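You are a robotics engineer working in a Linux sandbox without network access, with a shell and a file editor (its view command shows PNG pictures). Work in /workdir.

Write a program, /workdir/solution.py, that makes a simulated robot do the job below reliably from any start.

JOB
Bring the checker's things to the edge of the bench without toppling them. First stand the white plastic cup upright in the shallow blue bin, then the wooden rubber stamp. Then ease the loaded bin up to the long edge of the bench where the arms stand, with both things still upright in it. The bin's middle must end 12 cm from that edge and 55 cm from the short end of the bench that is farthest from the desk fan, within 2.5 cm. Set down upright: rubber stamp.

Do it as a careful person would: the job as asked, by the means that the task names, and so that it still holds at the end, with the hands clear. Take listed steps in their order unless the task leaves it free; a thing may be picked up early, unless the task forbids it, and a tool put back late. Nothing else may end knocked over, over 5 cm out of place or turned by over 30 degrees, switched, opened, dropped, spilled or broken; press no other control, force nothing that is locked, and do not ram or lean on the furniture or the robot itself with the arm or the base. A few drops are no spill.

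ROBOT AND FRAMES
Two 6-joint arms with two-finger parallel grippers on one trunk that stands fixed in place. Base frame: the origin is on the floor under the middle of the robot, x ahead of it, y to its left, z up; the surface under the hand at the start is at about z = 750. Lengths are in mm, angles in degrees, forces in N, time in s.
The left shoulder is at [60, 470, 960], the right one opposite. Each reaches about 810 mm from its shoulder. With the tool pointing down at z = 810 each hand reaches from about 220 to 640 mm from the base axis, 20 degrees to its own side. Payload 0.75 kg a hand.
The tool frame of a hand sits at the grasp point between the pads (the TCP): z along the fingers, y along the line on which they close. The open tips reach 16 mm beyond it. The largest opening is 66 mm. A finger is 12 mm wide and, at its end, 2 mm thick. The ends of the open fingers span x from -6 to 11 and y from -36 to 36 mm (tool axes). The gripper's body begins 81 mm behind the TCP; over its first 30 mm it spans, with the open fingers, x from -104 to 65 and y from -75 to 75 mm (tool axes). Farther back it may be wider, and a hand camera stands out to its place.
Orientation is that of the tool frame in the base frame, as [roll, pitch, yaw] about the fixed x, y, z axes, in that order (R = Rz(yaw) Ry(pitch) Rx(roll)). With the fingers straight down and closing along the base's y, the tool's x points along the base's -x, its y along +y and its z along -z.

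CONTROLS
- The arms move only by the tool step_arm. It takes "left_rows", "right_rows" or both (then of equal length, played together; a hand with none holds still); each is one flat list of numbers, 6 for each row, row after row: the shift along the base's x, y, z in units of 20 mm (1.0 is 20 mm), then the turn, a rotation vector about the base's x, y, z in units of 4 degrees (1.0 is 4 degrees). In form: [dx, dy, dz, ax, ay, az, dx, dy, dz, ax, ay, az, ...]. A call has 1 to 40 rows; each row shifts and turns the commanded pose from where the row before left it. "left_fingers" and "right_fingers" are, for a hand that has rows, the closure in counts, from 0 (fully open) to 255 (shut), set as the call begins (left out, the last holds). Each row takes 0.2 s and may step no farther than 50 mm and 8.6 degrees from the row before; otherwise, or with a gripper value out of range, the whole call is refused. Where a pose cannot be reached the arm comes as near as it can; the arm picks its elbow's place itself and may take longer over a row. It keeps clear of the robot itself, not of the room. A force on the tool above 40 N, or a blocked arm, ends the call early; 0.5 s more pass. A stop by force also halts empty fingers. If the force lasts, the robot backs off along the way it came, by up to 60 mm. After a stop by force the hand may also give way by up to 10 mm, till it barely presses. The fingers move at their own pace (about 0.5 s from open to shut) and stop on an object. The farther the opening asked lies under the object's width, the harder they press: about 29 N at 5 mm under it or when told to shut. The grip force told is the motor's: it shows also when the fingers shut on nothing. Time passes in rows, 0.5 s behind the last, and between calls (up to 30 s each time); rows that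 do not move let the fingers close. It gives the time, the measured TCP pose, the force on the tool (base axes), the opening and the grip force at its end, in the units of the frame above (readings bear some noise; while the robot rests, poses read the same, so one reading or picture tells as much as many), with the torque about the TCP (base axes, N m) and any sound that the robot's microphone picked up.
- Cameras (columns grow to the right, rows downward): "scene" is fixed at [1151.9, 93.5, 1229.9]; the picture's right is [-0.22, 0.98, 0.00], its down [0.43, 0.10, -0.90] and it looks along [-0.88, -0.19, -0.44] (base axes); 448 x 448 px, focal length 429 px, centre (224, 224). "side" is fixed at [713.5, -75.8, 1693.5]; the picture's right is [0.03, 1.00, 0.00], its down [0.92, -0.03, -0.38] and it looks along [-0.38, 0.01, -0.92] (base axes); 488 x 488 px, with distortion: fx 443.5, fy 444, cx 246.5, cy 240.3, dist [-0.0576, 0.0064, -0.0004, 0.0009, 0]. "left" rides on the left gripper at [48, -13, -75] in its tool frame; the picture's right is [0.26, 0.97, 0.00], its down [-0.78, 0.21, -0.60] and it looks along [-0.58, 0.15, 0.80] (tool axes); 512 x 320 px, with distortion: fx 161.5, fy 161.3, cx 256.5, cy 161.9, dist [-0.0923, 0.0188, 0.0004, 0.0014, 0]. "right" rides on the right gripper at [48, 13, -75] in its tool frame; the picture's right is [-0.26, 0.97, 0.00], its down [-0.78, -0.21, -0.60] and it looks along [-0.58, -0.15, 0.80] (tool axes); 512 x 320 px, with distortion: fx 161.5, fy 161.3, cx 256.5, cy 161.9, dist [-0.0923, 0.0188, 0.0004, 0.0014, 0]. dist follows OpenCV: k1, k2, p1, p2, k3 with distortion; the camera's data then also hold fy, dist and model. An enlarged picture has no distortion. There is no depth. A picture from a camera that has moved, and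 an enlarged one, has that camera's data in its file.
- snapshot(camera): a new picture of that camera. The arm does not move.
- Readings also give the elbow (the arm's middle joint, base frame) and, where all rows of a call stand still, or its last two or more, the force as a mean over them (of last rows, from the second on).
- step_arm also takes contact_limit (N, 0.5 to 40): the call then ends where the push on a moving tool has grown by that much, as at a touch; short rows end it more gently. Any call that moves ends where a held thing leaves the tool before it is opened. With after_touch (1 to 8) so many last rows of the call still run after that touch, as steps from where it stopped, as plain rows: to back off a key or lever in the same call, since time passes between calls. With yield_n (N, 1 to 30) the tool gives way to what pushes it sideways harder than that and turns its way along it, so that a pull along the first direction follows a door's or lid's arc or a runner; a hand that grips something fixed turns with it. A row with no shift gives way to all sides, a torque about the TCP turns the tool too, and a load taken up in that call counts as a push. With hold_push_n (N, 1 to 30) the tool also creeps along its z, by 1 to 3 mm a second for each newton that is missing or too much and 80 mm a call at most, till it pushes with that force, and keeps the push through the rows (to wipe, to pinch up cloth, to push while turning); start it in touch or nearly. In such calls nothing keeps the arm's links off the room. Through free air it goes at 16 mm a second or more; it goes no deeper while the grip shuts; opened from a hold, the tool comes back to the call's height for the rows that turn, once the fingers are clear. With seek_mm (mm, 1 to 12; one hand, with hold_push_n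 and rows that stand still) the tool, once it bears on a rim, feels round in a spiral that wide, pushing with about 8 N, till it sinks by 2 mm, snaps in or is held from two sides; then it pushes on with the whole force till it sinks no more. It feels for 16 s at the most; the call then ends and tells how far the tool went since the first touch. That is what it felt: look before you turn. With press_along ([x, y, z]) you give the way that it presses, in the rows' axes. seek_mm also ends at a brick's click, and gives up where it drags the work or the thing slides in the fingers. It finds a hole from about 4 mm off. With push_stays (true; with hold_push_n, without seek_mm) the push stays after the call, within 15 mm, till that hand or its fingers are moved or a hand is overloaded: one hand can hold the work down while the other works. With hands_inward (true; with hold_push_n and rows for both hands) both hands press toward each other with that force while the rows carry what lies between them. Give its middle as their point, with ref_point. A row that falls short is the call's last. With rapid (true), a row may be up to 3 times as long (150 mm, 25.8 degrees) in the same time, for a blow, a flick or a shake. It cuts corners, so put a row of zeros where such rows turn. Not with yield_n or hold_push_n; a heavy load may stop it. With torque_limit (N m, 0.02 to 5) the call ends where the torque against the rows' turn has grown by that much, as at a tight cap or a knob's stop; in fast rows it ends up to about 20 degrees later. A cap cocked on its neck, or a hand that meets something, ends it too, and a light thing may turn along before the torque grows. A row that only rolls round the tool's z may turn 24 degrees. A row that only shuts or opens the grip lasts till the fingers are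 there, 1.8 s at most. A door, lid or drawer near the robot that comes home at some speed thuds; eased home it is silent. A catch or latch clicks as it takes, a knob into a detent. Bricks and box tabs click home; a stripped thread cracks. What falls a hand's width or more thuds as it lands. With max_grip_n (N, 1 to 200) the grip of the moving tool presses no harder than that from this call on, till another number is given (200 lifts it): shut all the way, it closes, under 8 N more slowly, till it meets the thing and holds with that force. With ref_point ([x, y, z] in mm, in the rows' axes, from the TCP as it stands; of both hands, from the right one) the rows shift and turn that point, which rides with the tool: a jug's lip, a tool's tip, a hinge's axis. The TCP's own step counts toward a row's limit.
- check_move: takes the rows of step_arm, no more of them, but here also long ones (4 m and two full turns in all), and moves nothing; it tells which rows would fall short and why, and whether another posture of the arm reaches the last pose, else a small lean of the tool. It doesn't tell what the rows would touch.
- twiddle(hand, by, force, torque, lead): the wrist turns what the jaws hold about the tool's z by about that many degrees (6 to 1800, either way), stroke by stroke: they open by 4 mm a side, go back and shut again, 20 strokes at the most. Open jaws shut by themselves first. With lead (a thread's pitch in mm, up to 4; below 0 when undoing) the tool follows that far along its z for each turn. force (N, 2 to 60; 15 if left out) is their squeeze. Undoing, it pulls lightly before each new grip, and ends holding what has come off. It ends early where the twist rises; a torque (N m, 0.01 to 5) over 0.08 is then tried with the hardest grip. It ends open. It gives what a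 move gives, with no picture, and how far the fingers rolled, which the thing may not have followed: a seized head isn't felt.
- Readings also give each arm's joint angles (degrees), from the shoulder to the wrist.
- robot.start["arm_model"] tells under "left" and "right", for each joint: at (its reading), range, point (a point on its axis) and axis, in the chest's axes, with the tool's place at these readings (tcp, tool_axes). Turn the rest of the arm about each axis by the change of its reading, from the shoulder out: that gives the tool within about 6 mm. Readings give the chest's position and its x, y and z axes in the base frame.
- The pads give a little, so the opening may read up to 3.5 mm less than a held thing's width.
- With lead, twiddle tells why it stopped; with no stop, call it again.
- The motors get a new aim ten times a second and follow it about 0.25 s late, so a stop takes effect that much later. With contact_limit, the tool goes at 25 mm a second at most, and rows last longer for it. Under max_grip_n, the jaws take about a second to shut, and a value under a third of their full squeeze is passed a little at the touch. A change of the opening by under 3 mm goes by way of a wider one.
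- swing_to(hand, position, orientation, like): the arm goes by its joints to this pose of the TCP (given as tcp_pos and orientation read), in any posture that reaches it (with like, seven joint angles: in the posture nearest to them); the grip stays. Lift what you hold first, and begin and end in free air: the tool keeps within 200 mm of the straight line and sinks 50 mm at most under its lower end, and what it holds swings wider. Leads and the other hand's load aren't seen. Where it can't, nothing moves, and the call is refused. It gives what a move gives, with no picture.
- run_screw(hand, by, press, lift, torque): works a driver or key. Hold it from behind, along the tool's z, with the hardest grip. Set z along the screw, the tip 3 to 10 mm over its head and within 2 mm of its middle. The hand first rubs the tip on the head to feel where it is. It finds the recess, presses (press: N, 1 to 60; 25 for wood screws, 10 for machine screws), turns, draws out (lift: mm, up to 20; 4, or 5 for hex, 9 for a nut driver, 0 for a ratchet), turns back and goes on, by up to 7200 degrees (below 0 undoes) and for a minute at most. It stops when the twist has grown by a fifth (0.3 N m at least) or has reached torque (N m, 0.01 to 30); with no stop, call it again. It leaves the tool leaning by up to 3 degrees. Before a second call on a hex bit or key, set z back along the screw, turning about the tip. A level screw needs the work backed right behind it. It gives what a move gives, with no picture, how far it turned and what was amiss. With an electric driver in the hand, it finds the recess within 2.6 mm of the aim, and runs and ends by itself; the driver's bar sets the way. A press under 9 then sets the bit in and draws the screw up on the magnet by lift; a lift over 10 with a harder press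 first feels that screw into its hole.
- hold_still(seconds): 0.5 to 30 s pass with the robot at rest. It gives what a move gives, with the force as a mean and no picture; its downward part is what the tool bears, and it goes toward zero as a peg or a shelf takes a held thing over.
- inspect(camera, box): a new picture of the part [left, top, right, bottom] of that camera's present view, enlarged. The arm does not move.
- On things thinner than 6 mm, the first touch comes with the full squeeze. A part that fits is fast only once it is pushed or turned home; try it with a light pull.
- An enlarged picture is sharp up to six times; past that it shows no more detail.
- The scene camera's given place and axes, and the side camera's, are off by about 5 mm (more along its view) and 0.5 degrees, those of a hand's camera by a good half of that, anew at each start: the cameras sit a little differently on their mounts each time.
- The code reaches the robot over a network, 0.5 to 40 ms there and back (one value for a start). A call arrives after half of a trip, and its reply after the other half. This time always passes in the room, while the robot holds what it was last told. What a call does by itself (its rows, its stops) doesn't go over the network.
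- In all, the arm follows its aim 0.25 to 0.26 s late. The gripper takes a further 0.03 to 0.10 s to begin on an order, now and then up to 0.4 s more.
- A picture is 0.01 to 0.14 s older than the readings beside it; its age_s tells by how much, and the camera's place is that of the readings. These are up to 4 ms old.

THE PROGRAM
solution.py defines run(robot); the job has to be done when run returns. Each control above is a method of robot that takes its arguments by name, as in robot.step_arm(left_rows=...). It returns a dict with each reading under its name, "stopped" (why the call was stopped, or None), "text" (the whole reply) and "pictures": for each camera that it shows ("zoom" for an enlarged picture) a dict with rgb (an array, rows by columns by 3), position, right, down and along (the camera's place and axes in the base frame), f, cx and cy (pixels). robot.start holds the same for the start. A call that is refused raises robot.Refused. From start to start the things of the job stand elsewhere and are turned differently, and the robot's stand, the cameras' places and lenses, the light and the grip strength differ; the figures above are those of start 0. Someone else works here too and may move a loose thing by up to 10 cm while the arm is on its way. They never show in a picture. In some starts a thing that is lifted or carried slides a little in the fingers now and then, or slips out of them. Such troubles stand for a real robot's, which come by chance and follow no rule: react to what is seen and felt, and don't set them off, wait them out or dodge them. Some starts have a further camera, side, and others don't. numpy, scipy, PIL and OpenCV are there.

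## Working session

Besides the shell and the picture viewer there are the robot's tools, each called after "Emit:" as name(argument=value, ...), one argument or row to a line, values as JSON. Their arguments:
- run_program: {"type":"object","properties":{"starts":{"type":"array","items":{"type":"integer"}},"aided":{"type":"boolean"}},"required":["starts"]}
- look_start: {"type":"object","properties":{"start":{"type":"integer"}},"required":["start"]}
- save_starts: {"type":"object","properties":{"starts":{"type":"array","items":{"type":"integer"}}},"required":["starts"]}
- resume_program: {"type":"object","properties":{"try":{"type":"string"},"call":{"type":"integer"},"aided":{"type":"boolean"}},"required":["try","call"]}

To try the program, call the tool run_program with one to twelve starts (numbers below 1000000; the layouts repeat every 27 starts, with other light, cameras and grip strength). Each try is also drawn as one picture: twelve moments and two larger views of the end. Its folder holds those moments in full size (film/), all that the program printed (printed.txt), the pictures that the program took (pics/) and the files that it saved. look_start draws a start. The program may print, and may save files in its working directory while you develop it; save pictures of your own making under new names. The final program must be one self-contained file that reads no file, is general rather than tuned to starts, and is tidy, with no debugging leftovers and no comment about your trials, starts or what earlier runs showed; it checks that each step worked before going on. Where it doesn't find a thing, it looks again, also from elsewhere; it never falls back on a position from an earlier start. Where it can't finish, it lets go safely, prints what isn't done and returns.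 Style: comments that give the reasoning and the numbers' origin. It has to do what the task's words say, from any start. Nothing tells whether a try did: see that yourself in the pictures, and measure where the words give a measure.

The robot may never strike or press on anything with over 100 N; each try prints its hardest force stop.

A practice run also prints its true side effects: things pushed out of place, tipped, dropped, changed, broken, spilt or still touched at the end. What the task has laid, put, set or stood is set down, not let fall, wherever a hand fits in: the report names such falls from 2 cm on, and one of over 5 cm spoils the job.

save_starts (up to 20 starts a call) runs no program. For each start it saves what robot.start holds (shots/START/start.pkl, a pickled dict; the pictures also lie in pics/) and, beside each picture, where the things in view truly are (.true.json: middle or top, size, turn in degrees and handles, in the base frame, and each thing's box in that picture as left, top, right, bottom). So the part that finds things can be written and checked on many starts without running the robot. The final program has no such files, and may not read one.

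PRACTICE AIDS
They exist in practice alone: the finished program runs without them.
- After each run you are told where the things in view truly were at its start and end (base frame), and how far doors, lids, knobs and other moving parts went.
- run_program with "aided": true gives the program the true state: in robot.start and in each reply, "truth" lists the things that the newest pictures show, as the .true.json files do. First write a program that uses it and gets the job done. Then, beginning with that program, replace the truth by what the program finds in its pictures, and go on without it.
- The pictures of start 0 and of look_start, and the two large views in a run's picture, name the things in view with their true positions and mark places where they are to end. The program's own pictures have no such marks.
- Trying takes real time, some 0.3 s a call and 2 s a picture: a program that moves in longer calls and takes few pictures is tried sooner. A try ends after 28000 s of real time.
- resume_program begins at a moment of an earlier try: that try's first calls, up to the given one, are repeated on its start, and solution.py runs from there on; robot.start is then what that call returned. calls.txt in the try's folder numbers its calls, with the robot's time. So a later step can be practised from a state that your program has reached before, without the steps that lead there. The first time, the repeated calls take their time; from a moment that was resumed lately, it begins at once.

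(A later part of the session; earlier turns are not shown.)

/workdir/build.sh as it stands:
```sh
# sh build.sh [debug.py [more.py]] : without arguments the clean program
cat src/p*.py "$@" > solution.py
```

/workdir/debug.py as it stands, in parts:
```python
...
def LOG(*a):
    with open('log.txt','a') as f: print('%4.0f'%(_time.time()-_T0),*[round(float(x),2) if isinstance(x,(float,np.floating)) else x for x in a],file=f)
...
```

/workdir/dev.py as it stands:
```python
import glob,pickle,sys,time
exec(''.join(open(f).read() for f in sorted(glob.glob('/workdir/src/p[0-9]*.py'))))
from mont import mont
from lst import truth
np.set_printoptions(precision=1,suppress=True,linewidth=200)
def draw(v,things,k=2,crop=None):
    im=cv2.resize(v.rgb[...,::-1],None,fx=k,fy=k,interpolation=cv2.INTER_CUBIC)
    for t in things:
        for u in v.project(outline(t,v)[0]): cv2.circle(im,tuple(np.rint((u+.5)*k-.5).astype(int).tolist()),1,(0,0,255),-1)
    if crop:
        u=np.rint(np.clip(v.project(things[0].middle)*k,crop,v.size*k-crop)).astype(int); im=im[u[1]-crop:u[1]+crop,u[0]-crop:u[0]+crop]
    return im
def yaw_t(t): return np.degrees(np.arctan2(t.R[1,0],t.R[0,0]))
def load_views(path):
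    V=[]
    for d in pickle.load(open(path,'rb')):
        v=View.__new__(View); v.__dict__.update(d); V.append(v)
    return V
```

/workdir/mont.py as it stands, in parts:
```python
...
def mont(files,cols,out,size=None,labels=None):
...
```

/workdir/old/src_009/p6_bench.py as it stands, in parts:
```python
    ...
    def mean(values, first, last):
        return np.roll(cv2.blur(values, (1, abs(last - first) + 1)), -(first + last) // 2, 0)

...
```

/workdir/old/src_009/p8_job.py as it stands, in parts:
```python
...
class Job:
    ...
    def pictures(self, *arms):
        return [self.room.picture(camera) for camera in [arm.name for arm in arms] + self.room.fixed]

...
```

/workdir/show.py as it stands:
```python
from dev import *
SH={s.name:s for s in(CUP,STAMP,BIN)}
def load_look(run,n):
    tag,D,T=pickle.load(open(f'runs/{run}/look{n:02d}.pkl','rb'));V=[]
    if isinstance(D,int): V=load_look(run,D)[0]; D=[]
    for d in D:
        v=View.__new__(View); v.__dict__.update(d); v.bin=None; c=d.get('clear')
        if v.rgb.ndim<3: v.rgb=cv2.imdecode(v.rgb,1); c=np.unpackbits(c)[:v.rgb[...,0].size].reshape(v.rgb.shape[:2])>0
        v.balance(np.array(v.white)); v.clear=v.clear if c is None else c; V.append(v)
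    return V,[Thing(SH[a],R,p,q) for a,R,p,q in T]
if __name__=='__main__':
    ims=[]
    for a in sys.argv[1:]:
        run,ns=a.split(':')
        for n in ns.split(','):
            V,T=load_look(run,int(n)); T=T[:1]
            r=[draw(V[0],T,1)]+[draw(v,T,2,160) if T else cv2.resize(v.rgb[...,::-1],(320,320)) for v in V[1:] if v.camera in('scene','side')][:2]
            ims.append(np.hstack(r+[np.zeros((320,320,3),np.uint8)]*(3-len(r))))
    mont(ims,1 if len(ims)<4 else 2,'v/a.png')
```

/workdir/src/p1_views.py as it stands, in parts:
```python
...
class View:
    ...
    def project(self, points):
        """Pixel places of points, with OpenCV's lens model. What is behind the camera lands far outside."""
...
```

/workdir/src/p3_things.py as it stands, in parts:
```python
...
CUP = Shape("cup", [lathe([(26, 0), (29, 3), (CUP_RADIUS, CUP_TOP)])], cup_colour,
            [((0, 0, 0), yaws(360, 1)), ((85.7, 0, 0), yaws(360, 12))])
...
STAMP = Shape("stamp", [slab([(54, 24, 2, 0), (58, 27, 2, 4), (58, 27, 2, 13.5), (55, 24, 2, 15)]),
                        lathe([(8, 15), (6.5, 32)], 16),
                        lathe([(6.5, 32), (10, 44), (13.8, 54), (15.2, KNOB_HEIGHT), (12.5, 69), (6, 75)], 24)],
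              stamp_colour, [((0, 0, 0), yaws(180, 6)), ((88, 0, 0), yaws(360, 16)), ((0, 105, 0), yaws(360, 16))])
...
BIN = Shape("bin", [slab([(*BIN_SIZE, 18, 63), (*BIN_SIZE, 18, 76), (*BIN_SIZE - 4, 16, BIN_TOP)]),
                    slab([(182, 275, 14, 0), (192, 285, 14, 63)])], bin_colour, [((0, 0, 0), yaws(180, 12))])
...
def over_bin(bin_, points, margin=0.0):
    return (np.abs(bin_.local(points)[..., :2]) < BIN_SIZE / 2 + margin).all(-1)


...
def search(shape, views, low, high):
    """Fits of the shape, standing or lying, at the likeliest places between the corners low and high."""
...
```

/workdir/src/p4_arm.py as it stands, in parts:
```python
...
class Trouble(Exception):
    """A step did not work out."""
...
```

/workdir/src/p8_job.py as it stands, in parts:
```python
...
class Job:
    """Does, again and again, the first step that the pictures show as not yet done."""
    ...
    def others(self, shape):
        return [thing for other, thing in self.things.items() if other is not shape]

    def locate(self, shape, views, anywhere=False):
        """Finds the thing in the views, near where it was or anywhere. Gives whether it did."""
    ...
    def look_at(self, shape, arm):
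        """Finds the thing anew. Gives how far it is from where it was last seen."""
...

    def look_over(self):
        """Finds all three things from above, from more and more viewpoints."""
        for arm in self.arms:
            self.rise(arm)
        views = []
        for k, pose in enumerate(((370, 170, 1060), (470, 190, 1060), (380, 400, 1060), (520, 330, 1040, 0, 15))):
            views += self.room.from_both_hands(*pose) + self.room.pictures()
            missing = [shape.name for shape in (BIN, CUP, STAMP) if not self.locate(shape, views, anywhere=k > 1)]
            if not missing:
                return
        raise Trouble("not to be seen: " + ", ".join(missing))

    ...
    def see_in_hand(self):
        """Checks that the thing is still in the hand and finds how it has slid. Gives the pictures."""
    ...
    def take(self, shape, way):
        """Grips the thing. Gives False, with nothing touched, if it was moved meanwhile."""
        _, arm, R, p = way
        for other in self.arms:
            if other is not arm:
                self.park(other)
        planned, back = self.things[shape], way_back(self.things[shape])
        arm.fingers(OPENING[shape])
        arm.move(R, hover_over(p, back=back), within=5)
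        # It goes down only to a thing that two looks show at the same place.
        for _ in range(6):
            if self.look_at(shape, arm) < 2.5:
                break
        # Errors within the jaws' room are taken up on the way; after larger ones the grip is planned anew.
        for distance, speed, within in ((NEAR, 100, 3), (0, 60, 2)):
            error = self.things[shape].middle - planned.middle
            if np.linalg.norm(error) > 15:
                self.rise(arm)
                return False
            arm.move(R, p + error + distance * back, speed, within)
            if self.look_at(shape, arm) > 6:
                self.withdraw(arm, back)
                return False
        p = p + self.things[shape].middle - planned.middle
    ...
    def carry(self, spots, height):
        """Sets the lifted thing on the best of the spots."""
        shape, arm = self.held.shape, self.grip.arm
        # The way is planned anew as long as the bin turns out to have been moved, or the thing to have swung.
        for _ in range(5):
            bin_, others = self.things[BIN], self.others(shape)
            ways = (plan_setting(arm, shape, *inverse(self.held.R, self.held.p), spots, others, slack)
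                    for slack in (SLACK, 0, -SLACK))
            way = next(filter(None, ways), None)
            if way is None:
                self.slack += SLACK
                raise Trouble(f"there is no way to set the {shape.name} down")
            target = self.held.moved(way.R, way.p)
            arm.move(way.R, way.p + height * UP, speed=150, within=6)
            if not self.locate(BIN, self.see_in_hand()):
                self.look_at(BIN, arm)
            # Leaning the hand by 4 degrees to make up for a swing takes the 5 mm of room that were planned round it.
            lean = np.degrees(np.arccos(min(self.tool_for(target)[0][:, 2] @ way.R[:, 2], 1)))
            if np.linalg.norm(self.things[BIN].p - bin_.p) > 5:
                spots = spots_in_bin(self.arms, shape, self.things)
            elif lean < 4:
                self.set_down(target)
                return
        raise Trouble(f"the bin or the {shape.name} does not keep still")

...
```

Emit:
run_program(
  starts=[160,187,170,171,173,174,157,166],
  aided=true,
)

```text
start 160: the program ran to its end; ended at 252 s after 210 calls; force stops 0; side effects: none; picture: runs/038_start160/film.png
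truly, at the start (base frame, mm): reject cup middle [298.0, -228.0, 800.0], turned -127.0 degrees; shallow blue bin top [532.0, -27.0, 754.0], turned 180.0 degrees; rubber stamp middle [347.0, 258.0, 788.0], turned -142.0 degrees; shallow bin middle [532.0, -27.0, 789.0], turned 180.0 degrees; bare bench strip top [320.0, -150.0, 750.0], turned 90.0 degrees; dial middle [505.0, 200.0, 798.0], turned to 0.0 degrees (shut 0.0, open 355.0); clockwork timer middle [505.0, 200.0, 767.0], turned -110.0 degrees; batch card middle [520.0, 340.0, 751.0], turned 94.0 degrees; nozzle cap middle [585.0, -415.0, 838.0], turned 65.0 degrees; fresh glue bottle middle [585.0, -415.0, 798.0], turned 65.0 degrees; nozzle cap middle [650.0, -470.0, 838.0], turned 115.0 degrees
truly, at the end (base frame, mm): reject cup middle [294.0, -11.0, 804.0], turned -99.0 degrees; shallow blue bin top [315.0, 76.0, 754.0], turned 178.0 degrees; rubber stamp middle [273.0, 146.0, 792.0], turned -135.0 degrees; shallow bin middle [315.0, 76.0, 789.0], turned 178.0 degrees; bare bench strip top [320.0, -150.0, 750.0], turned 90.0 degrees; nozzle cap middle [585.0, -415.0, 838.0], turned 65.0 degrees; ink pad middle [545.0, 485.0, 758.0], turned 90.0 degrees; nozzle cap middle [650.0, -470.0, 838.0], turned 115.0 degrees; fresh glue bottle middle [585.0, -415.0, 798.0], turned 65.0 degrees; batch card middle [520.0, 340.0, 751.0], turned 94.0 degrees; bench scale middle [615.0, -640.0, 759.0], turned -90.0 degrees; fresh glue bottle middle [650.0, -470.0, 798.0], turned 115.0 degrees
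truly, parts that move: dial turns from 0 (shut) to 355 (open) degrees: 0 at the start, 0 to 0 on the way, 0 at the end; bench scale tare button slides from 0 (shut) to 2 (open) mm: -0 at the start, -0 to -0 on the way, -0 at the end

 backlash [+3 -4N][+15 2N][+9 5N][+0 1N]REL cup 754.0 tilt 1 Fz 1.4; 
 blind [-0 5N][+11 11N][+10 15N][-21 5N]REL stamp 754.0 tilt 5 Fz 5.2; Done: cup and stamp stand in the bin at its place.
goal [313.   71.8] bin [314.2  72.5]

start 187: the program ran to its end; ended at 233 s after 191 calls; force stops 0; side effects: none; picture: runs/038_start187/film.png
truly, at the start (base frame, mm): reject cup middle [298.0, -228.0, 800.0], turned -127.0 degrees; shallow blue bin top [532.0, -27.0, 754.0], turned 180.0 degrees; rubber stamp middle [347.0, 258.0, 788.0], turned -142.0 degrees; shallow bin middle [532.0, -27.0, 789.0], turned 180.0 degrees; bare bench strip top [320.0, -150.0, 750.0], turned 90.0 degrees; dial middle [505.0, 200.0, 798.0], turned to 0.0 degrees (shut 0.0, open 355.0); clockwork timer middle [505.0, 200.0, 767.0], turned -110.0 degrees; nozzle cap middle [585.0, -415.0, 838.0], turned 65.0 degrees; fresh glue bottle middle [585.0, -415.0, 798.0], turned 65.0 degrees; batch card middle [520.0, 340.0, 751.0], turned 94.0 degrees; fresh glue bottle middle [650.0, -470.0, 798.0], turned 115.0 degrees
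truly, at the end (base frame, mm): reject cup middle [292.0, -11.0, 804.0], turned -100.0 degrees; shallow blue bin top [312.0, 77.0, 754.0], turned 179.0 degrees; rubber stamp middle [294.0, 171.0, 792.0], turned -176.0 degrees; shallow bin middle [312.0, 77.0, 789.0], turned 179.0 degrees; bare bench strip top [320.0, -150.0, 750.0], turned 90.0 degrees; nozzle cap middle [585.0, -415.0, 838.0], turned 65.0 degrees; bench scale tare button middle [529.0, -695.0, 769.0], slid to -0.0 (shut 0.0, open 2.0); ink pad middle [545.0, 485.0, 758.0], turned 90.0 degrees; fresh glue bottle middle [585.0, -415.0, 798.0], turned 65.0 degrees; batch card middle [520.0, 340.0, 751.0], turned 94.0 degrees; bench scale middle [615.0, -640.0, 759.0], turned -90.0 degrees; fresh glue bottle middle [650.0, -470.0, 798.0], turned 115.0 degrees
truly, parts that move: dial turns from 0 (shut) to 355 (open) degrees: 0 at the start, 0 to 0 on the way, 0 at the end; bench scale tare button slides from 0 (shut) to 2 (open) mm: -0 at the start, -0 to -0 on the way, -0 at the end

 backlash [+1 -6N][+12 1N][+11 1N][+0 1N]REL cup 754.0 tilt 0 Fz 1.3; 
 blind [+1 6N][+11 13N][-11 4N]REL stamp 754.0 tilt 2 Fz 4.2; Done: cup and stamp stand in the bin at its place.
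goal [316.2  71.2] bin [315.2  72.4]

start 170: the program ran to its end; ended at 309 s after 266 calls; force stops 0; side effects: none; picture: runs/038_start170/film.png
truly, at the start (base frame, mm): reject cup middle [294.0, -189.0, 800.0], turned -74.0 degrees; shallow blue bin top [611.0, -108.0, 754.0], turned 180.0 degrees; rubber stamp middle [359.0, 264.0, 788.0], turned 83.0 degrees; shallow bin middle [611.0, -108.0, 789.0], turned 180.0 degrees; bare bench strip top [370.0, -100.0, 750.0], turned 90.0 degrees; dial middle [555.0, 250.0, 798.0], turned to 0.0 degrees (shut 0.0, open 355.0); clockwork timer middle [555.0, 250.0, 767.0], turned -110.0 degrees; nozzle cap middle [635.0, -365.0, 838.0], turned 65.0 degrees; batch card middle [570.0, 390.0, 751.0], turned 94.0 degrees; fresh glue bottle middle [635.0, -365.0, 798.0], turned 65.0 degrees; nozzle cap middle [700.0, -420.0, 838.0], turned 115.0 degrees
truly, at the end (base frame, mm): reject cup middle [381.0, 37.0, 804.0], turned -59.0 degrees; shallow blue bin top [357.0, 128.0, 754.0], turned -179.0 degrees; rubber stamp middle [318.0, 126.0, 792.0], turned 31.0 degrees; shallow bin middle [357.0, 128.0, 789.0], turned -179.0 degrees; bare bench strip top [370.0, -100.0, 750.0], turned 90.0 degrees; ink pad middle [595.0, 535.0, 758.0], turned 90.0 degrees; batch card middle [570.0, 390.0, 751.0], turned 94.0 degrees; nozzle cap middle [635.0, -365.0, 838.0], turned 65.0 degrees
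truly, parts that move: dial turns from 0 (shut) to 355 (open) degrees: 0 at the start, 0 to 0 on the way, 0 at the end; bench scale tare button slides from 0 (shut) to 2 (open) mm: -0 at the start, -0 to -0 on the way, -0 at the end

 blind [-3 2N][+12 8N][+11 15N][-24 1N]REL cup 752.0 tilt 5 Fz 1.0; 
 backlash [+4 -6N][+18 2N][+2 2N]REL stamp 752.0 tilt 1 Fz 2.3; 
 blind [+1 5N][+11 13N][-12 4N]REL stamp 754.0 tilt 0 Fz 3.5; Done: cup and stamp stand in the bin at its place.
goal [359.5 129.1] bin [357.8 128.7]

start 171: the program ran to its end; ended at 260 s after 222 calls; force stops 0; side effects: none; picture: runs/038_start171/film.png
truly, at the start (base frame, mm): reject cup middle [395.0, -250.0, 800.0], turned 107.0 degrees; shallow blue bin top [599.0, -51.0, 754.0], turned 180.0 degrees; rubber stamp middle [340.0, 151.0, 788.0], turned -151.0 degrees; shallow bin middle [599.0, -51.0, 789.0], turned 180.0 degrees; bare bench strip top [370.0, -100.0, 750.0], turned 90.0 degrees; dial middle [555.0, 250.0, 798.0], turned to 0.0 degrees (shut 0.0, open 355.0); clockwork timer middle [555.0, 250.0, 767.0], turned -110.0 degrees; batch card middle [570.0, 390.0, 751.0], turned 94.0 degrees; nozzle cap middle [635.0, -365.0, 838.0], turned 65.0 degrees
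truly, at the end (base frame, mm): reject cup middle [403.0, 36.0, 804.0], turned 134.0 degrees; shallow blue bin top [359.0, 128.0, 754.0], turned 179.0 degrees; rubber stamp middle [338.0, 105.0, 792.0], turned 178.0 degrees; shallow bin middle [359.0, 128.0, 789.0], turned 179.0 degrees; bare bench strip top [370.0, -100.0, 750.0], turned 90.0 degrees; bench scale tare button middle [579.0, -645.0, 769.0], slid to -0.0 (shut 0.0, open 2.0); ink pad middle [595.0, 535.0, 758.0], turned 90.0 degrees; nozzle cap middle [635.0, -365.0, 838.0], turned 65.0 degrees; batch card middle [570.0, 390.0, 751.0], turned 94.0 degrees
truly, parts that move: dial turns from 0 (shut) to 355 (open) degrees: 0 at the start, 0 to 0 on the way, 0 at the end; bench scale tare button slides from 0 (shut) to 2 (open) mm: -0 at the start, -0 to -0 on the way, -0 at the end

 backlash [+3 -4N][+16 0N][+9 3N][+0 2N]REL cup 754.0 tilt 2 Fz 1.8; 
 blind [-1 4N][+10 10N][+10 14N][-20 3N]REL stamp 754.0 tilt 0 Fz 2.9; Done: cup and stamp stand in the bin at its place.
goal [359.  121.1] bin [358.8 123.8]

start 173: the program ran to its end; ended at 238 s after 204 calls; force stops 0; side effects: none; picture: runs/038_start173/film.png
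truly, at the start (base frame, mm): reject cup middle [415.0, -338.0, 800.0], turned 39.0 degrees; shallow blue bin top [547.0, -68.0, 754.0], turned 180.0 degrees; rubber stamp middle [384.0, 29.0, 788.0], turned -65.0 degrees; shallow bin middle [547.0, -68.0, 789.0], turned 180.0 degrees; bare bench strip top [370.0, -150.0, 750.0], turned 90.0 degrees; nozzle cap middle [635.0, -415.0, 838.0], turned 65.0 degrees; fresh glue bottle middle [635.0, -415.0, 798.0], turned 65.0 degrees; dial middle [555.0, 200.0, 798.0], turned to 0.0 degrees (shut 0.0, open 355.0); clockwork timer middle [555.0, 200.0, 767.0], turned -110.0 degrees; nozzle cap middle [700.0, -470.0, 838.0], turned 115.0 degrees; fresh glue bottle middle [700.0, -470.0, 798.0], turned 115.0 degrees; tyre bag middle [793.0, -362.0, 775.0]; batch card middle [570.0, 340.0, 751.0], turned 94.0 degrees
truly, at the end (base frame, mm): reject cup middle [405.0, -10.0, 804.0], turned 88.0 degrees; shallow blue bin top [361.0, 76.0, 754.0], turned -180.0 degrees; rubber stamp middle [317.0, 9.0, 792.0], turned -91.0 degrees; shallow bin middle [361.0, 76.0, 789.0], turned -180.0 degrees; bare bench strip top [370.0, -150.0, 750.0], turned 90.0 degrees; nozzle cap middle [635.0, -415.0, 838.0], turned 65.0 degrees; ink pad middle [595.0, 485.0, 758.0], turned 90.0 degrees
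truly, parts that move: dial turns from 0 (shut) to 355 (open) degrees: 0 at the start, 0 to 0 on the way, 0 at the end; bench scale tare button slides from 0 (shut) to 2 (open) mm: -0 at the start, -0 to -0 on the way, -0 at the end

 backlash [+1 -7N][+14 1N][+12 4N][-0 2N]REL cup 752.0 tilt 4 Fz 1.9; 
 blind [+2 4N][+12 14N][-12 3N]REL stamp 753.0 tilt 6 Fz 3.4; Done: cup and stamp stand in the bin at its place.
goal [362.3  71.9] bin [364.5  73.9]

start 174: the program ran to its end; ended at 255 s after 213 calls; force stops 0; side effects: none; picture: runs/038_start174/film.png
truly, at the start (base frame, mm): reject cup middle [304.0, -231.0, 800.0], turned -106.0 degrees; shallow blue bin top [633.0, -166.0, 754.0], turned 180.0 degrees; rubber stamp middle [457.0, 76.0, 788.0], turned 169.0 degrees; shallow bin middle [633.0, -166.0, 789.0], turned 180.0 degrees; bare bench strip top [370.0, -150.0, 750.0], turned 90.0 degrees; nozzle cap middle [635.0, -415.0, 838.0], turned 65.0 degrees; dial middle [555.0, 200.0, 798.0], turned to 0.0 degrees (shut 0.0, open 355.0); clockwork timer middle [555.0, 200.0, 767.0], turned -110.0 degrees; fresh glue bottle middle [635.0, -415.0, 798.0], turned 65.0 degrees; nozzle cap middle [700.0, -470.0, 838.0], turned 115.0 degrees; fresh glue bottle middle [700.0, -470.0, 798.0], turned 115.0 degrees; batch card middle [570.0, 340.0, 751.0], turned 94.0 degrees
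truly, at the end (base frame, mm): reject cup middle [339.0, -2.0, 804.0], turned -102.0 degrees; shallow blue bin top [354.0, 87.0, 754.0], turned 179.0 degrees; rubber stamp middle [356.0, 152.0, 792.0], turned 164.0 degrees; shallow bin middle [354.0, 87.0, 789.0], turned 179.0 degrees; bare bench strip top [370.0, -150.0, 750.0], turned 90.0 degrees; nozzle cap middle [635.0, -415.0, 838.0], turned 65.0 degrees; bench scale tare button middle [579.0, -695.0, 769.0], slid to -0.0 (shut 0.0, open 2.0); ink pad middle [595.0, 485.0, 758.0], turned 90.0 degrees; fresh glue bottle middle [635.0, -415.0, 798.0], turned 65.0 degrees
truly, parts that move: dial turns from 0 (shut) to 355 (open) degrees: 0 at the start, 0 to 0 on the way, 0 at the end; bench scale tare button slides from 0 (shut) to 2 (open) mm: -0 at the start, -0 to -0 on the way, -0 at the end

 backlash [+2 -4N][+9 4N][+3 3N]REL cup 757.0 tilt 2 Fz 2.6; 
 blind [-3 1N][+13 6N][+13 12N][-26 -2N]REL stamp 754.0 tilt 0 Fz -2.0; Done: cup and stamp stand in the bin at its place.
goal [355.5  83.5] bin [352.9  88.3]

start 157: the program ran to its end; ended at 312 s after 285 calls; force stops 0; side effects: none; picture: runs/038_start157/film.png
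truly, at the start (base frame, mm): reject cup middle [410.0, -389.0, 800.0], turned 54.0 degrees; shallow blue bin top [586.0, -159.0, 754.0], turned 180.0 degrees; rubber stamp middle [365.0, 352.0, 788.0], turned -91.0 degrees; shallow bin middle [586.0, -159.0, 789.0], turned 180.0 degrees; bare bench strip top [320.0, -100.0, 750.0], turned 90.0 degrees; dial middle [505.0, 250.0, 798.0], turned to 0.0 degrees (shut 0.0, open 355.0); nozzle cap middle [585.0, -365.0, 838.0], turned 65.0 degrees; clockwork timer middle [505.0, 250.0, 767.0], turned -110.0 degrees; fresh glue bottle middle [585.0, -365.0, 798.0], turned 65.0 degrees; nozzle cap middle [650.0, -420.0, 838.0], turned 115.0 degrees; fresh glue bottle middle [650.0, -420.0, 798.0], turned 115.0 degrees; batch card middle [520.0, 390.0, 751.0], turned 94.0 degrees; tyre bag middle [743.0, -312.0, 775.0]
truly, at the end (base frame, mm): reject cup middle [338.0, 108.0, 804.0], turned 54.0 degrees; shallow blue bin top [311.0, 129.0, 754.0], turned 180.0 degrees; rubber stamp middle [271.0, 174.0, 792.0], turned -168.0 degrees; shallow bin middle [311.0, 129.0, 789.0], turned 180.0 degrees; bare bench strip top [320.0, -100.0, 750.0], turned 90.0 degrees; bench scale tare button middle [529.0, -645.0, 769.0], slid to -0.0 (shut 0.0, open 2.0); ink pad middle [545.0, 535.0, 758.0], turned 90.0 degrees; nozzle cap middle [585.0, -365.0, 838.0], turned 65.0 degrees; batch card middle [520.0, 390.0, 751.0], turned 94.0 degrees; bench scale middle [615.0, -590.0, 759.0], turned -90.0 degrees; nozzle cap middle [650.0, -420.0, 838.0], turned 115.0 degrees; fresh glue bottle middle [585.0, -365.0, 798.0], turned 65.0 degrees; desk fan vanes middle [611.0, -877.0, 1015.0], turned to 0.0 degrees (shut 0.0, open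 180.0); dial middle [505.0, 250.0, 798.0], turned to 0.0 degrees (shut 0.0, open 355.0)
truly, parts that move: dial turns from 0 (shut) to 355 (open) degrees: 0 at the start, 0 to 0 on the way, 0 at the end; bench scale tare button slides from 0 (shut) to 2 (open) mm: -0 at the start, -0 to -0 on the way, -0 at the end; desk fan vanes turns from 0 (shut) to 180 (open) degrees: 0 at the start, 0 to 0 on the way, 0 at the end

 backlash [+2 -6N][+14 0N][+11 3N][-1 3N]REL cup 753.0 tilt 1 Fz 3.0; 
 blind [+1 6N][+7 12N][-7 5N]REL stamp 750.0 tilt 7 Fz 5.1; 
 backlash [+5 -6N][+18 -0N][+9 1N][+2 4N]REL stamp 754.0 tilt 5 Fz 3.9; Done: cup and stamp stand in the bin at its place.
goal [312.7 129. ] bin [310.8 131.8]

start 166: the program ran to its end; ended at 309 s after 261 calls; force stops 0; side effects: none; picture: runs/038_start166/film.png
truly, at the start (base frame, mm): reject cup middle [328.0, -334.0, 800.0], turned -3.0 degrees; shallow blue bin top [617.0, -82.0, 754.0], turned -180.0 degrees; rubber stamp middle [493.0, 209.0, 788.0], turned -69.0 degrees; shallow bin middle [617.0, -82.0, 789.0], turned -180.0 degrees; bare bench strip top [420.0, -100.0, 750.0], turned 90.0 degrees; dial middle [605.0, 250.0, 798.0], turned to 0.0 degrees (shut 0.0, open 355.0); clockwork timer middle [605.0, 250.0, 767.0], turned -110.0 degrees; nozzle cap middle [685.0, -365.0, 838.0], turned 65.0 degrees; fresh glue bottle middle [685.0, -365.0, 798.0], turned 65.0 degrees
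truly, at the end (base frame, mm): reject cup middle [453.0, 47.0, 804.0], turned 36.0 degrees; shallow blue bin top [409.0, 131.0, 754.0], turned 180.0 degrees; rubber stamp middle [364.0, 86.0, 792.0], turned -133.0 degrees; shallow bin middle [409.0, 131.0, 789.0], turned 180.0 degrees; bare bench strip top [420.0, -100.0, 750.0], turned 90.0 degrees; bench scale tare button middle [629.0, -645.0, 769.0], slid to -0.0 (shut 0.0, open 2.0)
truly, parts that move: dial turns from 0 (shut) to 355 (open) degrees: 0 at the start, 0 to 0 on the way, 0 at the end; bench scale tare button slides from 0 (shut) to 2 (open) mm: -0 at the start, -0 to -0 on the way, -0 at the end

 backlash [+3 -6N][+21 2N][+9 3N][-1 2N]REL cup 752.0 tilt 7 Fz 2.1; 
 blind [+3 6N][+9 14N][-9 4N]REL stamp 750.0 tilt 3 Fz 4.5; 
 backlash [+0 -7N][+16 0N][+11 2N][-3 3N]REL stamp 754.0 tilt 1 Fz 2.9; Done: cup and stamp stand in the bin at its place.
goal [408.4 128.8] bin [407.8 133. ]
```

```bash
cd /workdir && grep -v " reg \|  held \|edge\|fan" runs/038_start157/log.txt | cut -c1-130 | grep -n "cup\|bin\|way\|slide\|take\|TROUB\|STOP" | head -70
```

```text
1:  53 look 1 ok bin [ 586.9 -158.   750. ] tilt 0.0 yaw 0.2 q 0.72;
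2:  56 look 2 ok cup [ 409.7 -388.9  750. ] tilt 0.0 yaw -4.9 q 0.85;
4:  84 way cost 2.3 right [ 395.2 -357.9  833.3] yaw 25 tilt 11 
7:  95 look 4 ok cup [ 409.6 -387.9  750. ] tilt 0.0 yaw -5.3 q 0.82;
9:  99 look 5 ok cup [ 409.4 -388.3  750. ] tilt 0.0 yaw 3.3 q 0.83;
11: 104 look 6 ok cup [ 409.3 -388.4  750. ] tilt 0.0 yaw -0.3 q 0.82;
12: 106 take True 1.8 32.9
14: 110 look 7 hand cup [ 400.3 -393.1  762.2] tilt 0.7 yaw -1.5 q 0.82;
16: 116 look 8 hand cup [ 410.8 -387.7  867.7] tilt 1.2 yaw -0.8 q 0.80;
19: 122 look 9 hand cup [ 549.7 -244.2  877.9] tilt 1.2 yaw -0.1 q 0.89;
20: 122 look 10 ok bin [ 585.3 -157.6  750. ] tilt 0.0 yaw -179.6 q 0.73;
24: 135 look 11 hand cup [ 548.6 -244.   776.4] tilt 1.3 yaw -0.0 q 0.95;
26: 139 look 12 hand cup [ 552.5 -241.7  767.4] tilt 2.6 yaw 0.2 q 0.95;
28: 143 look 13 hand cup [ 551.1 -244.5  763.8] tilt 2.3 yaw 0.1 q 0.95;
30: 147 look 14 hand cup [ 546.6 -247.6  752.6] tilt 1.8 yaw 0.2 q 0.94;
33: 153 look 15 ok cup [ 545.9 -247.8  754. ] tilt 0.0 yaw -3.8 q 0.96;
34: 157 way cost 8.5 left [363.4 353.9 791. ] yaw -16 tilt 0 RELAY
43: 178 take True 24.0 33.2
51: 193 look 22 ok bin [ 587.5 -156.8  750. ] tilt 0.0 yaw 0.2 q 0.67;
59: 212 way cost 1.6 right [291.3  54.7 791.8] yaw 60 tilt 20 
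67: 233 take True 22.9 32.5
75: 250 look 31 ok bin [ 587.9 -155.9  750. ] tilt 0.0 yaw 0.5 q 0.71;
89: 284 slide cost 0.5 right [ 489.9 -156.7  816. ] yaw 91 tilt 0 [-272.5   -2.5   -0. ]
91: 291 look 37 ok bin [ 586.2 -156.5  750. ] tilt 0.0 yaw 0.7 q 0.70;
93: 296 look 38 ok bin [ 586.4 -156.2  750. ] tilt 0.0 yaw 0.8 q 0.68;
95: 300 look 39 ok bin [ 585.1 -156.8  750. ] tilt 0.0 yaw 0.5 q 0.68;
96: 301 take True 12.6 33.2
106: 324 look 40 ok bin [ 314.7 -159.4  750. ] tilt 0.0 yaw 0.4 q 0.73;
107: 325 look 41 ok cup [ 339.8 -178.4  754. ] tilt 0.0 yaw -1.4 q 0.94;
109: 325 slide cost 0.8 left [313.7 -14.9 816. ] yaw 0 tilt 10 [ -2.  288.4   0. ]
112: 333 look 43 ok bin [ 313.6 -157.7  750. ] tilt 0.0 yaw 0.4 q 0.73;
114: 336 look 44 ok bin [ 313.8 -157.4  750. ] tilt 0.0 yaw 0.4 q 0.73;
116: 340 look 45 ok bin [ 313.4 -158.   750. ] tilt 0.0 yaw 0.5 q 0.73;
117: 342 take True 12.7 33.2
127: 366 look 46 ok bin [310.8 131.8 750. ] tilt 0.0 yaw -0.3 q 0.73;
128: 367 look 47 ok cup [335.9 109.3 754. ] tilt 0.0 yaw 1.4 q 0.96;
132: 372 END bin [310.8 131.8 750. ] tilt 0.0 yaw -0.3 q 0.73; cup [335.9 109.3 754. ] tilt 0.0 yaw 1.4 q 0.96; stamp [267.3 174.  754
```

View /workdir/runs/038_start157/film.png

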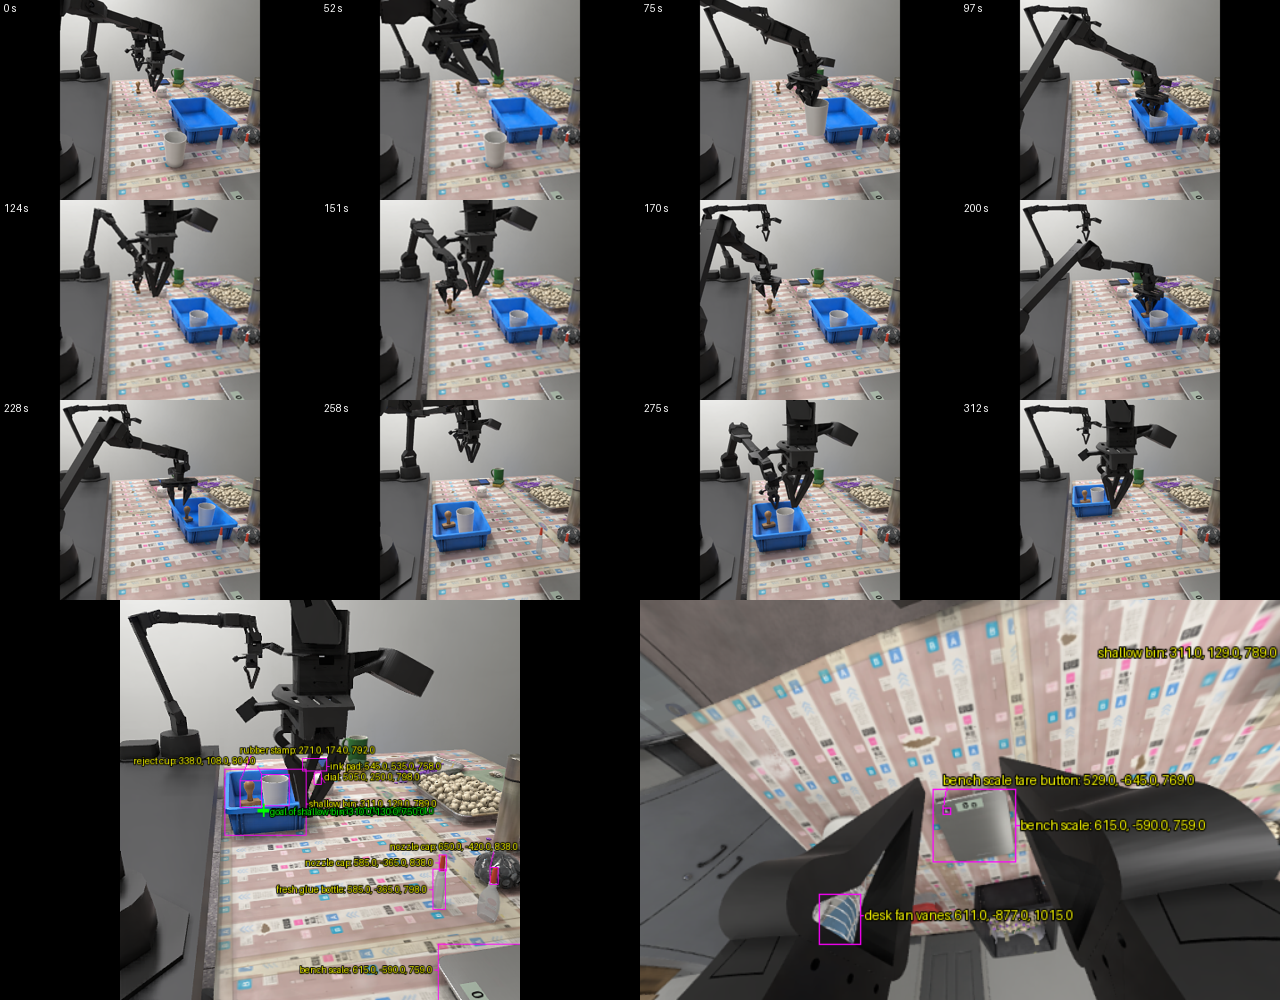

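```bash
cd /workdir && cat > m157.py <<'E'
from show import *
ims=[]
for n in (30,32,33,34,35,36,37,38):
    V,T=load_look('038_start157',n)
    for v in V:
        if v.camera=='scene':
            k=3; im=cv2.resize(v.rgb[...,::-1],None,fx=k,fy=k,interpolation=cv2.INTER_CUBIC)
            u=np.rint(np.clip(v.project(np.array([560,-180,830.]))*k,190,v.size*k-190)).astype(int)
            im=im[u[1]-190:u[1]+190,u[0]-190:u[0]+190].copy(); cv2.putText(im,str(n),(5,20),0,0.7,(0,255,255),2); ims.append(im)
mont(ims,4,'v/a.png')
E
python3 m157.py; grep -v " reg " runs/038_start157/log.txt | cut -c1-130 | awk '$1>=245 && $1<=292'
```

```text
 248  move right [ 553.6 -109.   914. ] [2.  0.8 5. ] [ 0.6 -0.8 -0.2]
 250 look 30 hand stamp [ 550.5 -110.5  878.6] tilt 1.6 yaw 14.4 q 0.68;
 250   held [14.2  0.  37.9] [-11.1   0.2 -56.2] gap 23.2 slid 2.64 low 877.97
 250 look 31 ok bin [ 587.9 -155.9  750. ] tilt 0.0 yaw 0.5 q 0.71;
 253  move right [ 553.  -109.5  814. ] [-2.2 -1.7  0.2] [-0.   0.1  0. ]
 256  move right [ 553.  -109.5  805. ] [ 0.5  1.1 -0.7] [-0.   0.3  0.2]
 263  move right [ 553.  -109.5  816. ] [1.3 0.6 2.6] [ 0.2 -0.3 -0.1]
 265 look 32 hand stamp [ 548.5 -113.   778.6] tilt 1.4 yaw 15.4 q 0.87;
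 265   held [14.9 -0.6 37.8] [-12.5   0.4 -55.9] gap 23.2 slid 2.37 low 778.08
 267  move right [ 553.  -109.5  793.6] [ 2.9  2.6 18.3] [ 1.  -1.3  0.3]
 269 look 33 hand stamp [ 550.6 -110.8  771.8] tilt 1.4 yaw 15.6 q 0.80;
 269   held [15.3 -0.8 37.7] [-13.6   0.5 -55.6] gap 23.2 slid 1.95 low 771.34
 271  move right [ 553.  -109.5  794.2] [1.9 1.1 9.1] [ 0.8 -1.1 -0.1]
 273 look 34 hand stamp [ 549.3 -112.7  763.2] tilt 2.4 yaw 14.9 q 0.82;
 273   held [15.5 -0.9 37.6] [-14.4   0.5 -55.4] gap 23.2 slid 1.67 low 762.12
 275  move right [ 553.  -109.5  794.6] [-0.7 -0.6  2. ] [ 0.2 -0.2 -0.1]
 277 look 35 hand stamp [ 545.8 -114.9  756.6] tilt 3.9 yaw 15.0 q 0.54;
 277   held [15.9 -0.8 37.5] [-15.    0.6 -55.3] gap 23.2 slid 1.62 low 754.8
 281  move right [ 551.8 -109.3  852.6] [ -5.5  -4.1 -30.8] [-2.   2.6 -0.1]
 282  move right [ 551.8 -109.3  900. ] [6.2 4.4 3.3] [ 0.4 -0.7 -0.1]
 284 look 36 ok stamp [ 544.8 -114.   754. ] tilt 0.0 yaw 14.6 q 0.82;
 284 slide cost 0.5 right [ 489.9 -156.7  816. ] yaw 91 tilt 0 [-272.5   -2.5   -0. ]
 289  move right [ 489.9 -156.7  900. ] [ 1.  -0.8  0.3] [0.1 0.3 0.3]
 291 look 37 ok bin [ 586.2 -156.5  750. ] tilt 0.0 yaw 0.7 q 0.70;
```

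View /workdir/v/a.png

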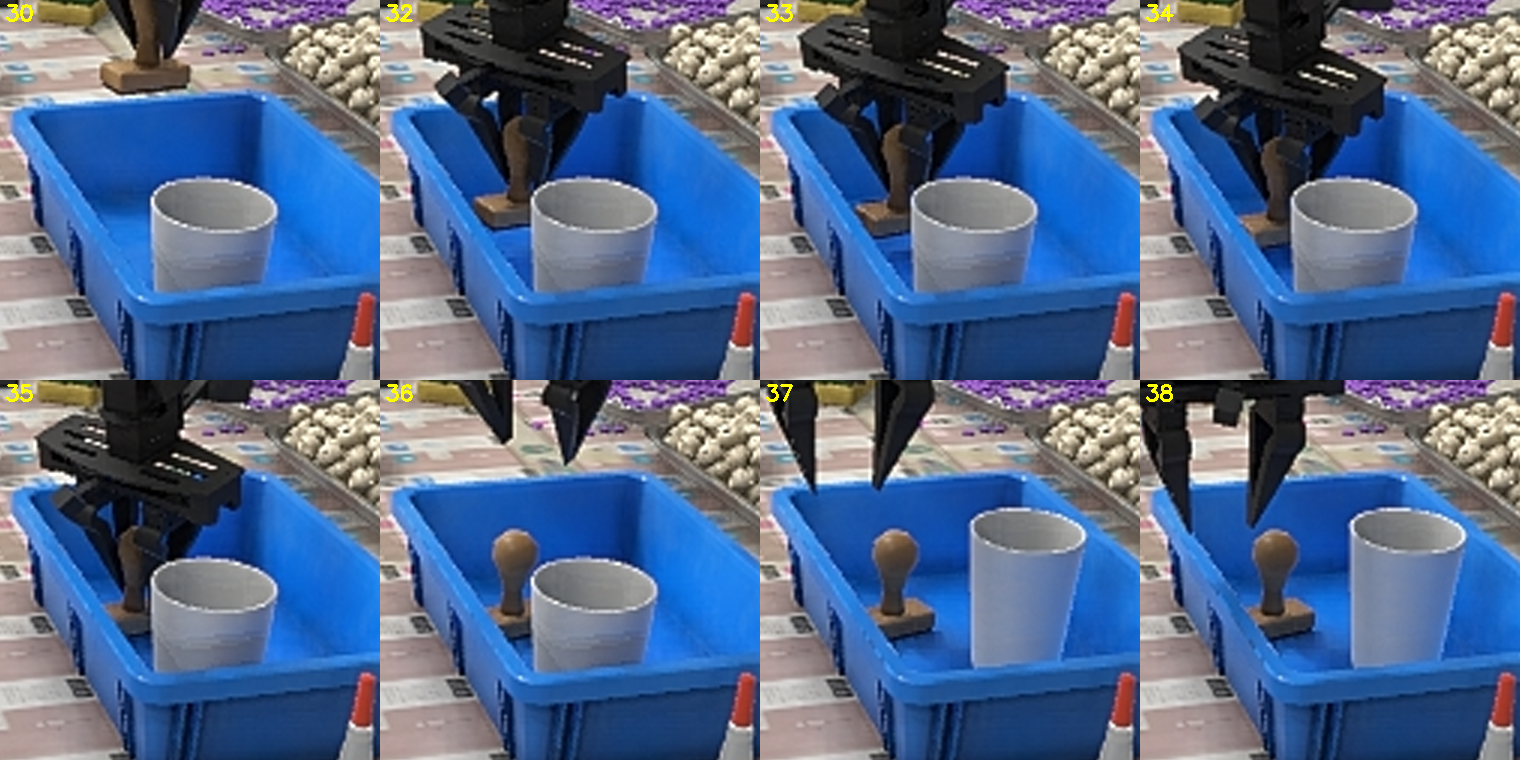

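```bash
cd /workdir && nproc && cat > t26.py <<'E'
from show import *
import re,multiprocessing as mp
cv2.setNumThreads(1)
def one(d):
    run=d[5:]; out=[]; arm=None; prevhand=False
    for l in open(d+'/log.txt'):
        if re.search(r'\d (way|slide) cost',l): arm='take'
        m=re.search(r'look (\d+) (ok|hand) (\w+)',l)
        if not m: continue
        n=int(m[1]); kind=None
        if m[2]=='ok' and arm=='take': kind='take '+m[3]; arm=None
        elif m[2]=='ok' and m[3]=='bin' and prevhand: kind='carry '+prevhand
        prevhand=m[2]=='hand' and m[3]
        if not kind: continue
        V,T=load_look(run,n); j=Job.__new__(Job); j.things={t.shape:t for t in T}
        for s in (CUP,STAMP):
            if kind.endswith(s.name): continue
            last=j.things[s]; t0=time.time(); ok=j.locate(s,V); new=j.things[s]
            out.append((run,n,kind,s.name,ok,round(np.linalg.norm(new.middle-last.middle),1),round(new.quality,2),int(np.linalg.norm((V[0].C-last.middle)[:2])),bool(over_bin(j.things[BIN],last.middle)),len(V),round(time.time()-t0,1)))
            j.things[s]=last
    return out
if __name__=='__main__':
    ds=[d for p in sys.argv[1:] for d in sorted(glob.glob(f'runs/{p}_*'))]
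    R=sum(mp.Pool(4).map(one,ds,1),[]); pickle.dump(R,open('t26.pkl','wb'))
    import collections
    G=collections.defaultdict(list)
    for r in R: G[r[2],r[3],r[8]].append(r)
    for k,g in sorted(G.items()):
        d=[r[5] for r in g if r[4]]
        print(k,len(g),'seen',len(d),'moved pct',np.percentile(d or [0],[50,90,100]),'s',np.mean([r[-1] for r in g]).round(1))
    for r in R:
        if r[5]>7: print(r)
E
timeout 570 python3 t26.py 025 026 037 038
```

```text
2
('carry cup', 'stamp', False) 44 seen 44 moved pct [0.6 1.6 1.8] s 1.2
('carry stamp', 'cup', True) 55 seen 55 moved pct [1.3 2.8 4.3] s 0.5
('take bin', 'cup', True) 86 seen 86 moved pct [ 1.2  2.1 94.2] s 0.5
('take bin', 'stamp', True) 86 seen 86 moved pct [1.9 4.  6.8] s 1.2
('take cup', 'stamp', False) 54 seen 54 moved pct [0.6 1.7 2.4] s 1.2
('take stamp', 'cup', True) 54 seen 54 moved pct [1.  2.2 4.6] s 0.5
('038_start157', 37, 'take bin', 'cup', True, np.float64(94.2), np.float64(0.92), 77, True, 3, 0.6)
```

```bash
cd /workdir && sed -e 's/for s in (CUP,STAMP):/for s in (BIN,):/' -e "s/if kind.endswith(s.name): continue/if kind.endswith(s.name) or kind[0]=='c': continue/" -e 's/j.things\[s\]=last/pass/' t26.py > t27.py && timeout 570 python3 t27.py 025 026 037 038
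```

```text
('take cup', 'bin', True) 54 seen 54 moved pct [0.9 1.9 2.9] s 0.3
('take stamp', 'bin', True) 54 seen 54 moved pct [0.9 2.3 3.2] s 0.3
```

```bash
cd /workdir && python3 - <<'E'
import glob
def sub(old,new):
    fs=[f for f in glob.glob('src/p*.py') if old in open(f).read()]
    assert len(fs)==1 and open(fs[0]).read().count(old)==1,(old,fs)
    s=open(fs[0]).read(); open(fs[0],'w').write(s.replace(old,new))
sub('''    def look_over(self):
''','''    def others_moved(self, shape, views):
        """Whether the views show that one of the other things has been moved, perhaps into the hand's way."""
        before = dict(self.things)
        for other in self.others(shape):
            self.locate(other.shape, views)
        # Seen in passing, a thing that stands still may seem up to 7 mm off; then its last close look is kept.
        if all(np.linalg.norm(self.things[each].middle - thing.middle) < 10 for each, thing in before.items()):
            self.things = before
        return self.things is not before

    def look_over(self):
''')
sub('Gives False, with nothing touched, if it was moved meanwhile.','Gives False, with nothing touched, if it or another was moved meanwhile.')
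sub('''            if self.look_at(shape, arm) < 2.5:
                break
''','''            if self.look_at(shape, arm) < 2.5:
                break
        if self.others_moved(shape, self.room.pictures(arm)):
            return False
''')
sub('''        # The way is planned anew as long as the bin turns out to have been moved, or the thing to have swung.
''','''        # The way is planned anew as long as something turns out to have been moved, or the thing to have swung.
''')
sub('''            if not self.locate(BIN, self.see_in_hand()):
                self.look_at(BIN, arm)
''','''            views = self.see_in_hand()
            if not self.locate(BIN, views):
                self.look_at(BIN, arm)
''')
sub('''            if np.linalg.norm(self.things[BIN].p - bin_.p) > 5:
''','''            if np.linalg.norm(self.things[BIN].p - bin_.p) > 5 or self.others_moved(shape, views):
''')
sub('''        raise Trouble(f"the bin or the {shape.name} does not keep still")''','''        raise Trouble(f"the {shape.name} or the things round it do not keep still")''')
E
awk 'length>120' src/p*.py
cat > t28.py <<'E'

# ---- test: the believed place of the cup in the bin is wrong, as if it had been moved ----
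_om=Job.others_moved
def _o(j,shape,views):
    r=_om(j,shape,views); LOG('others moved',shape.name,r)
    if r: print('MOVED seen with',shape.name,end='; ')
    return r
Job.others_moved=_o
E
sh build.sh debug.py t28.py; sed -n '/def carry/,/def put_back/p' src/p8_job.py
```

```text
    def carry(self, spots, height):
        """Sets the lifted thing on the best of the spots."""
        shape, arm = self.held.shape, self.grip.arm
        # The way is planned anew as long as something turns out to have been moved, or the thing to have swung.
        for _ in range(5):
            bin_, others = self.things[BIN], self.others(shape)
            ways = (plan_setting(arm, shape, *inverse(self.held.R, self.held.p), spots, others, slack)
                    for slack in (SLACK, 0, -SLACK))
            way = next(filter(None, ways), None)
            if way is None:
                self.slack += SLACK
                raise Trouble(f"there is no way to set the {shape.name} down")
            target = self.held.moved(way.R, way.p)
            arm.move(way.R, way.p + height * UP, speed=150, within=6)
            views = self.see_in_hand()
            if not self.locate(BIN, views):
                self.look_at(BIN, arm)
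            # Leaning the hand by 4 degrees to make up for a swing takes the 5 mm of room that were planned round it.
            lean = np.degrees(np.arccos(min(self.tool_for(target)[0][:, 2] @ way.R[:, 2], 1)))
            if np.linalg.norm(self.things[BIN].p - bin_.p) > 5 or self.others_moved(shape, views):
                spots = spots_in_bin(self.arms, shape, self.things)
            elif lean < 4:
                self.set_down(target)
                return
        raise Trouble(f"the {shape.name} or the things round it do not keep still")

    def set_down(self, target):
        """Lowers the held thing to the target's pose, and lets go only once it is seen or felt to be down."""
        shape, arm = target.shape, self.grip.arm
        # It stops 20 mm above the floor for a look.
        R, p = self.tool_for(target)
        arm.move(R, p + min(20, self.things[shape].lowest - target.lowest) * UP, speed=80, within=3, tries=3)
        self.see_in_hand()
        # From here the hand only sinks, since it has no room to lean; a thing that leans a little rights itself.
        # Each step aims 1 mm under the floor, and what the hand falls short of that adds up to a push. At 0.3 N a mm,
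        # friction alone can hold the hand back by 40 mm, so it is the force that tells of the floor.
        short = 0.0
        for _ in range(6):
            aim = p + (target.lowest - 1 - self.held.moved(R, p).lowest) * UP
            arm.move(R, aim, speed=40, tries=1)
            short += arm.pose[1][2] - aim[2]
            self.see_in_hand()
            thing = self.things[shape]
            above, borne = thing.lowest - target.lowest, arm.upward_force > BORNE
            if borne or above < 3:
                break
        if borne:
            # Taking back all of the shortfall restores the balance that the hand had in the air, so it stays put.
            R, p = arm.pose
            arm.move(R, p + short * UP, speed=40, tries=1)
        # The pictures may miss a slide by some 15 mm; borne higher up, it rests on something else.
        # Not borne, it may be 6 mm up at the most, which is too little for it to bounce over.
        if above > (15 if borne else 6):
            raise Trouble(f"the {shape.name} does not come down")
        self.things[shape] = target.moved(np.eye(3), (thing.middle - target.middle) * [1, 1, 0])
        self.release()
        self.look_at(shape, arm)

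    def put_back(self):
```

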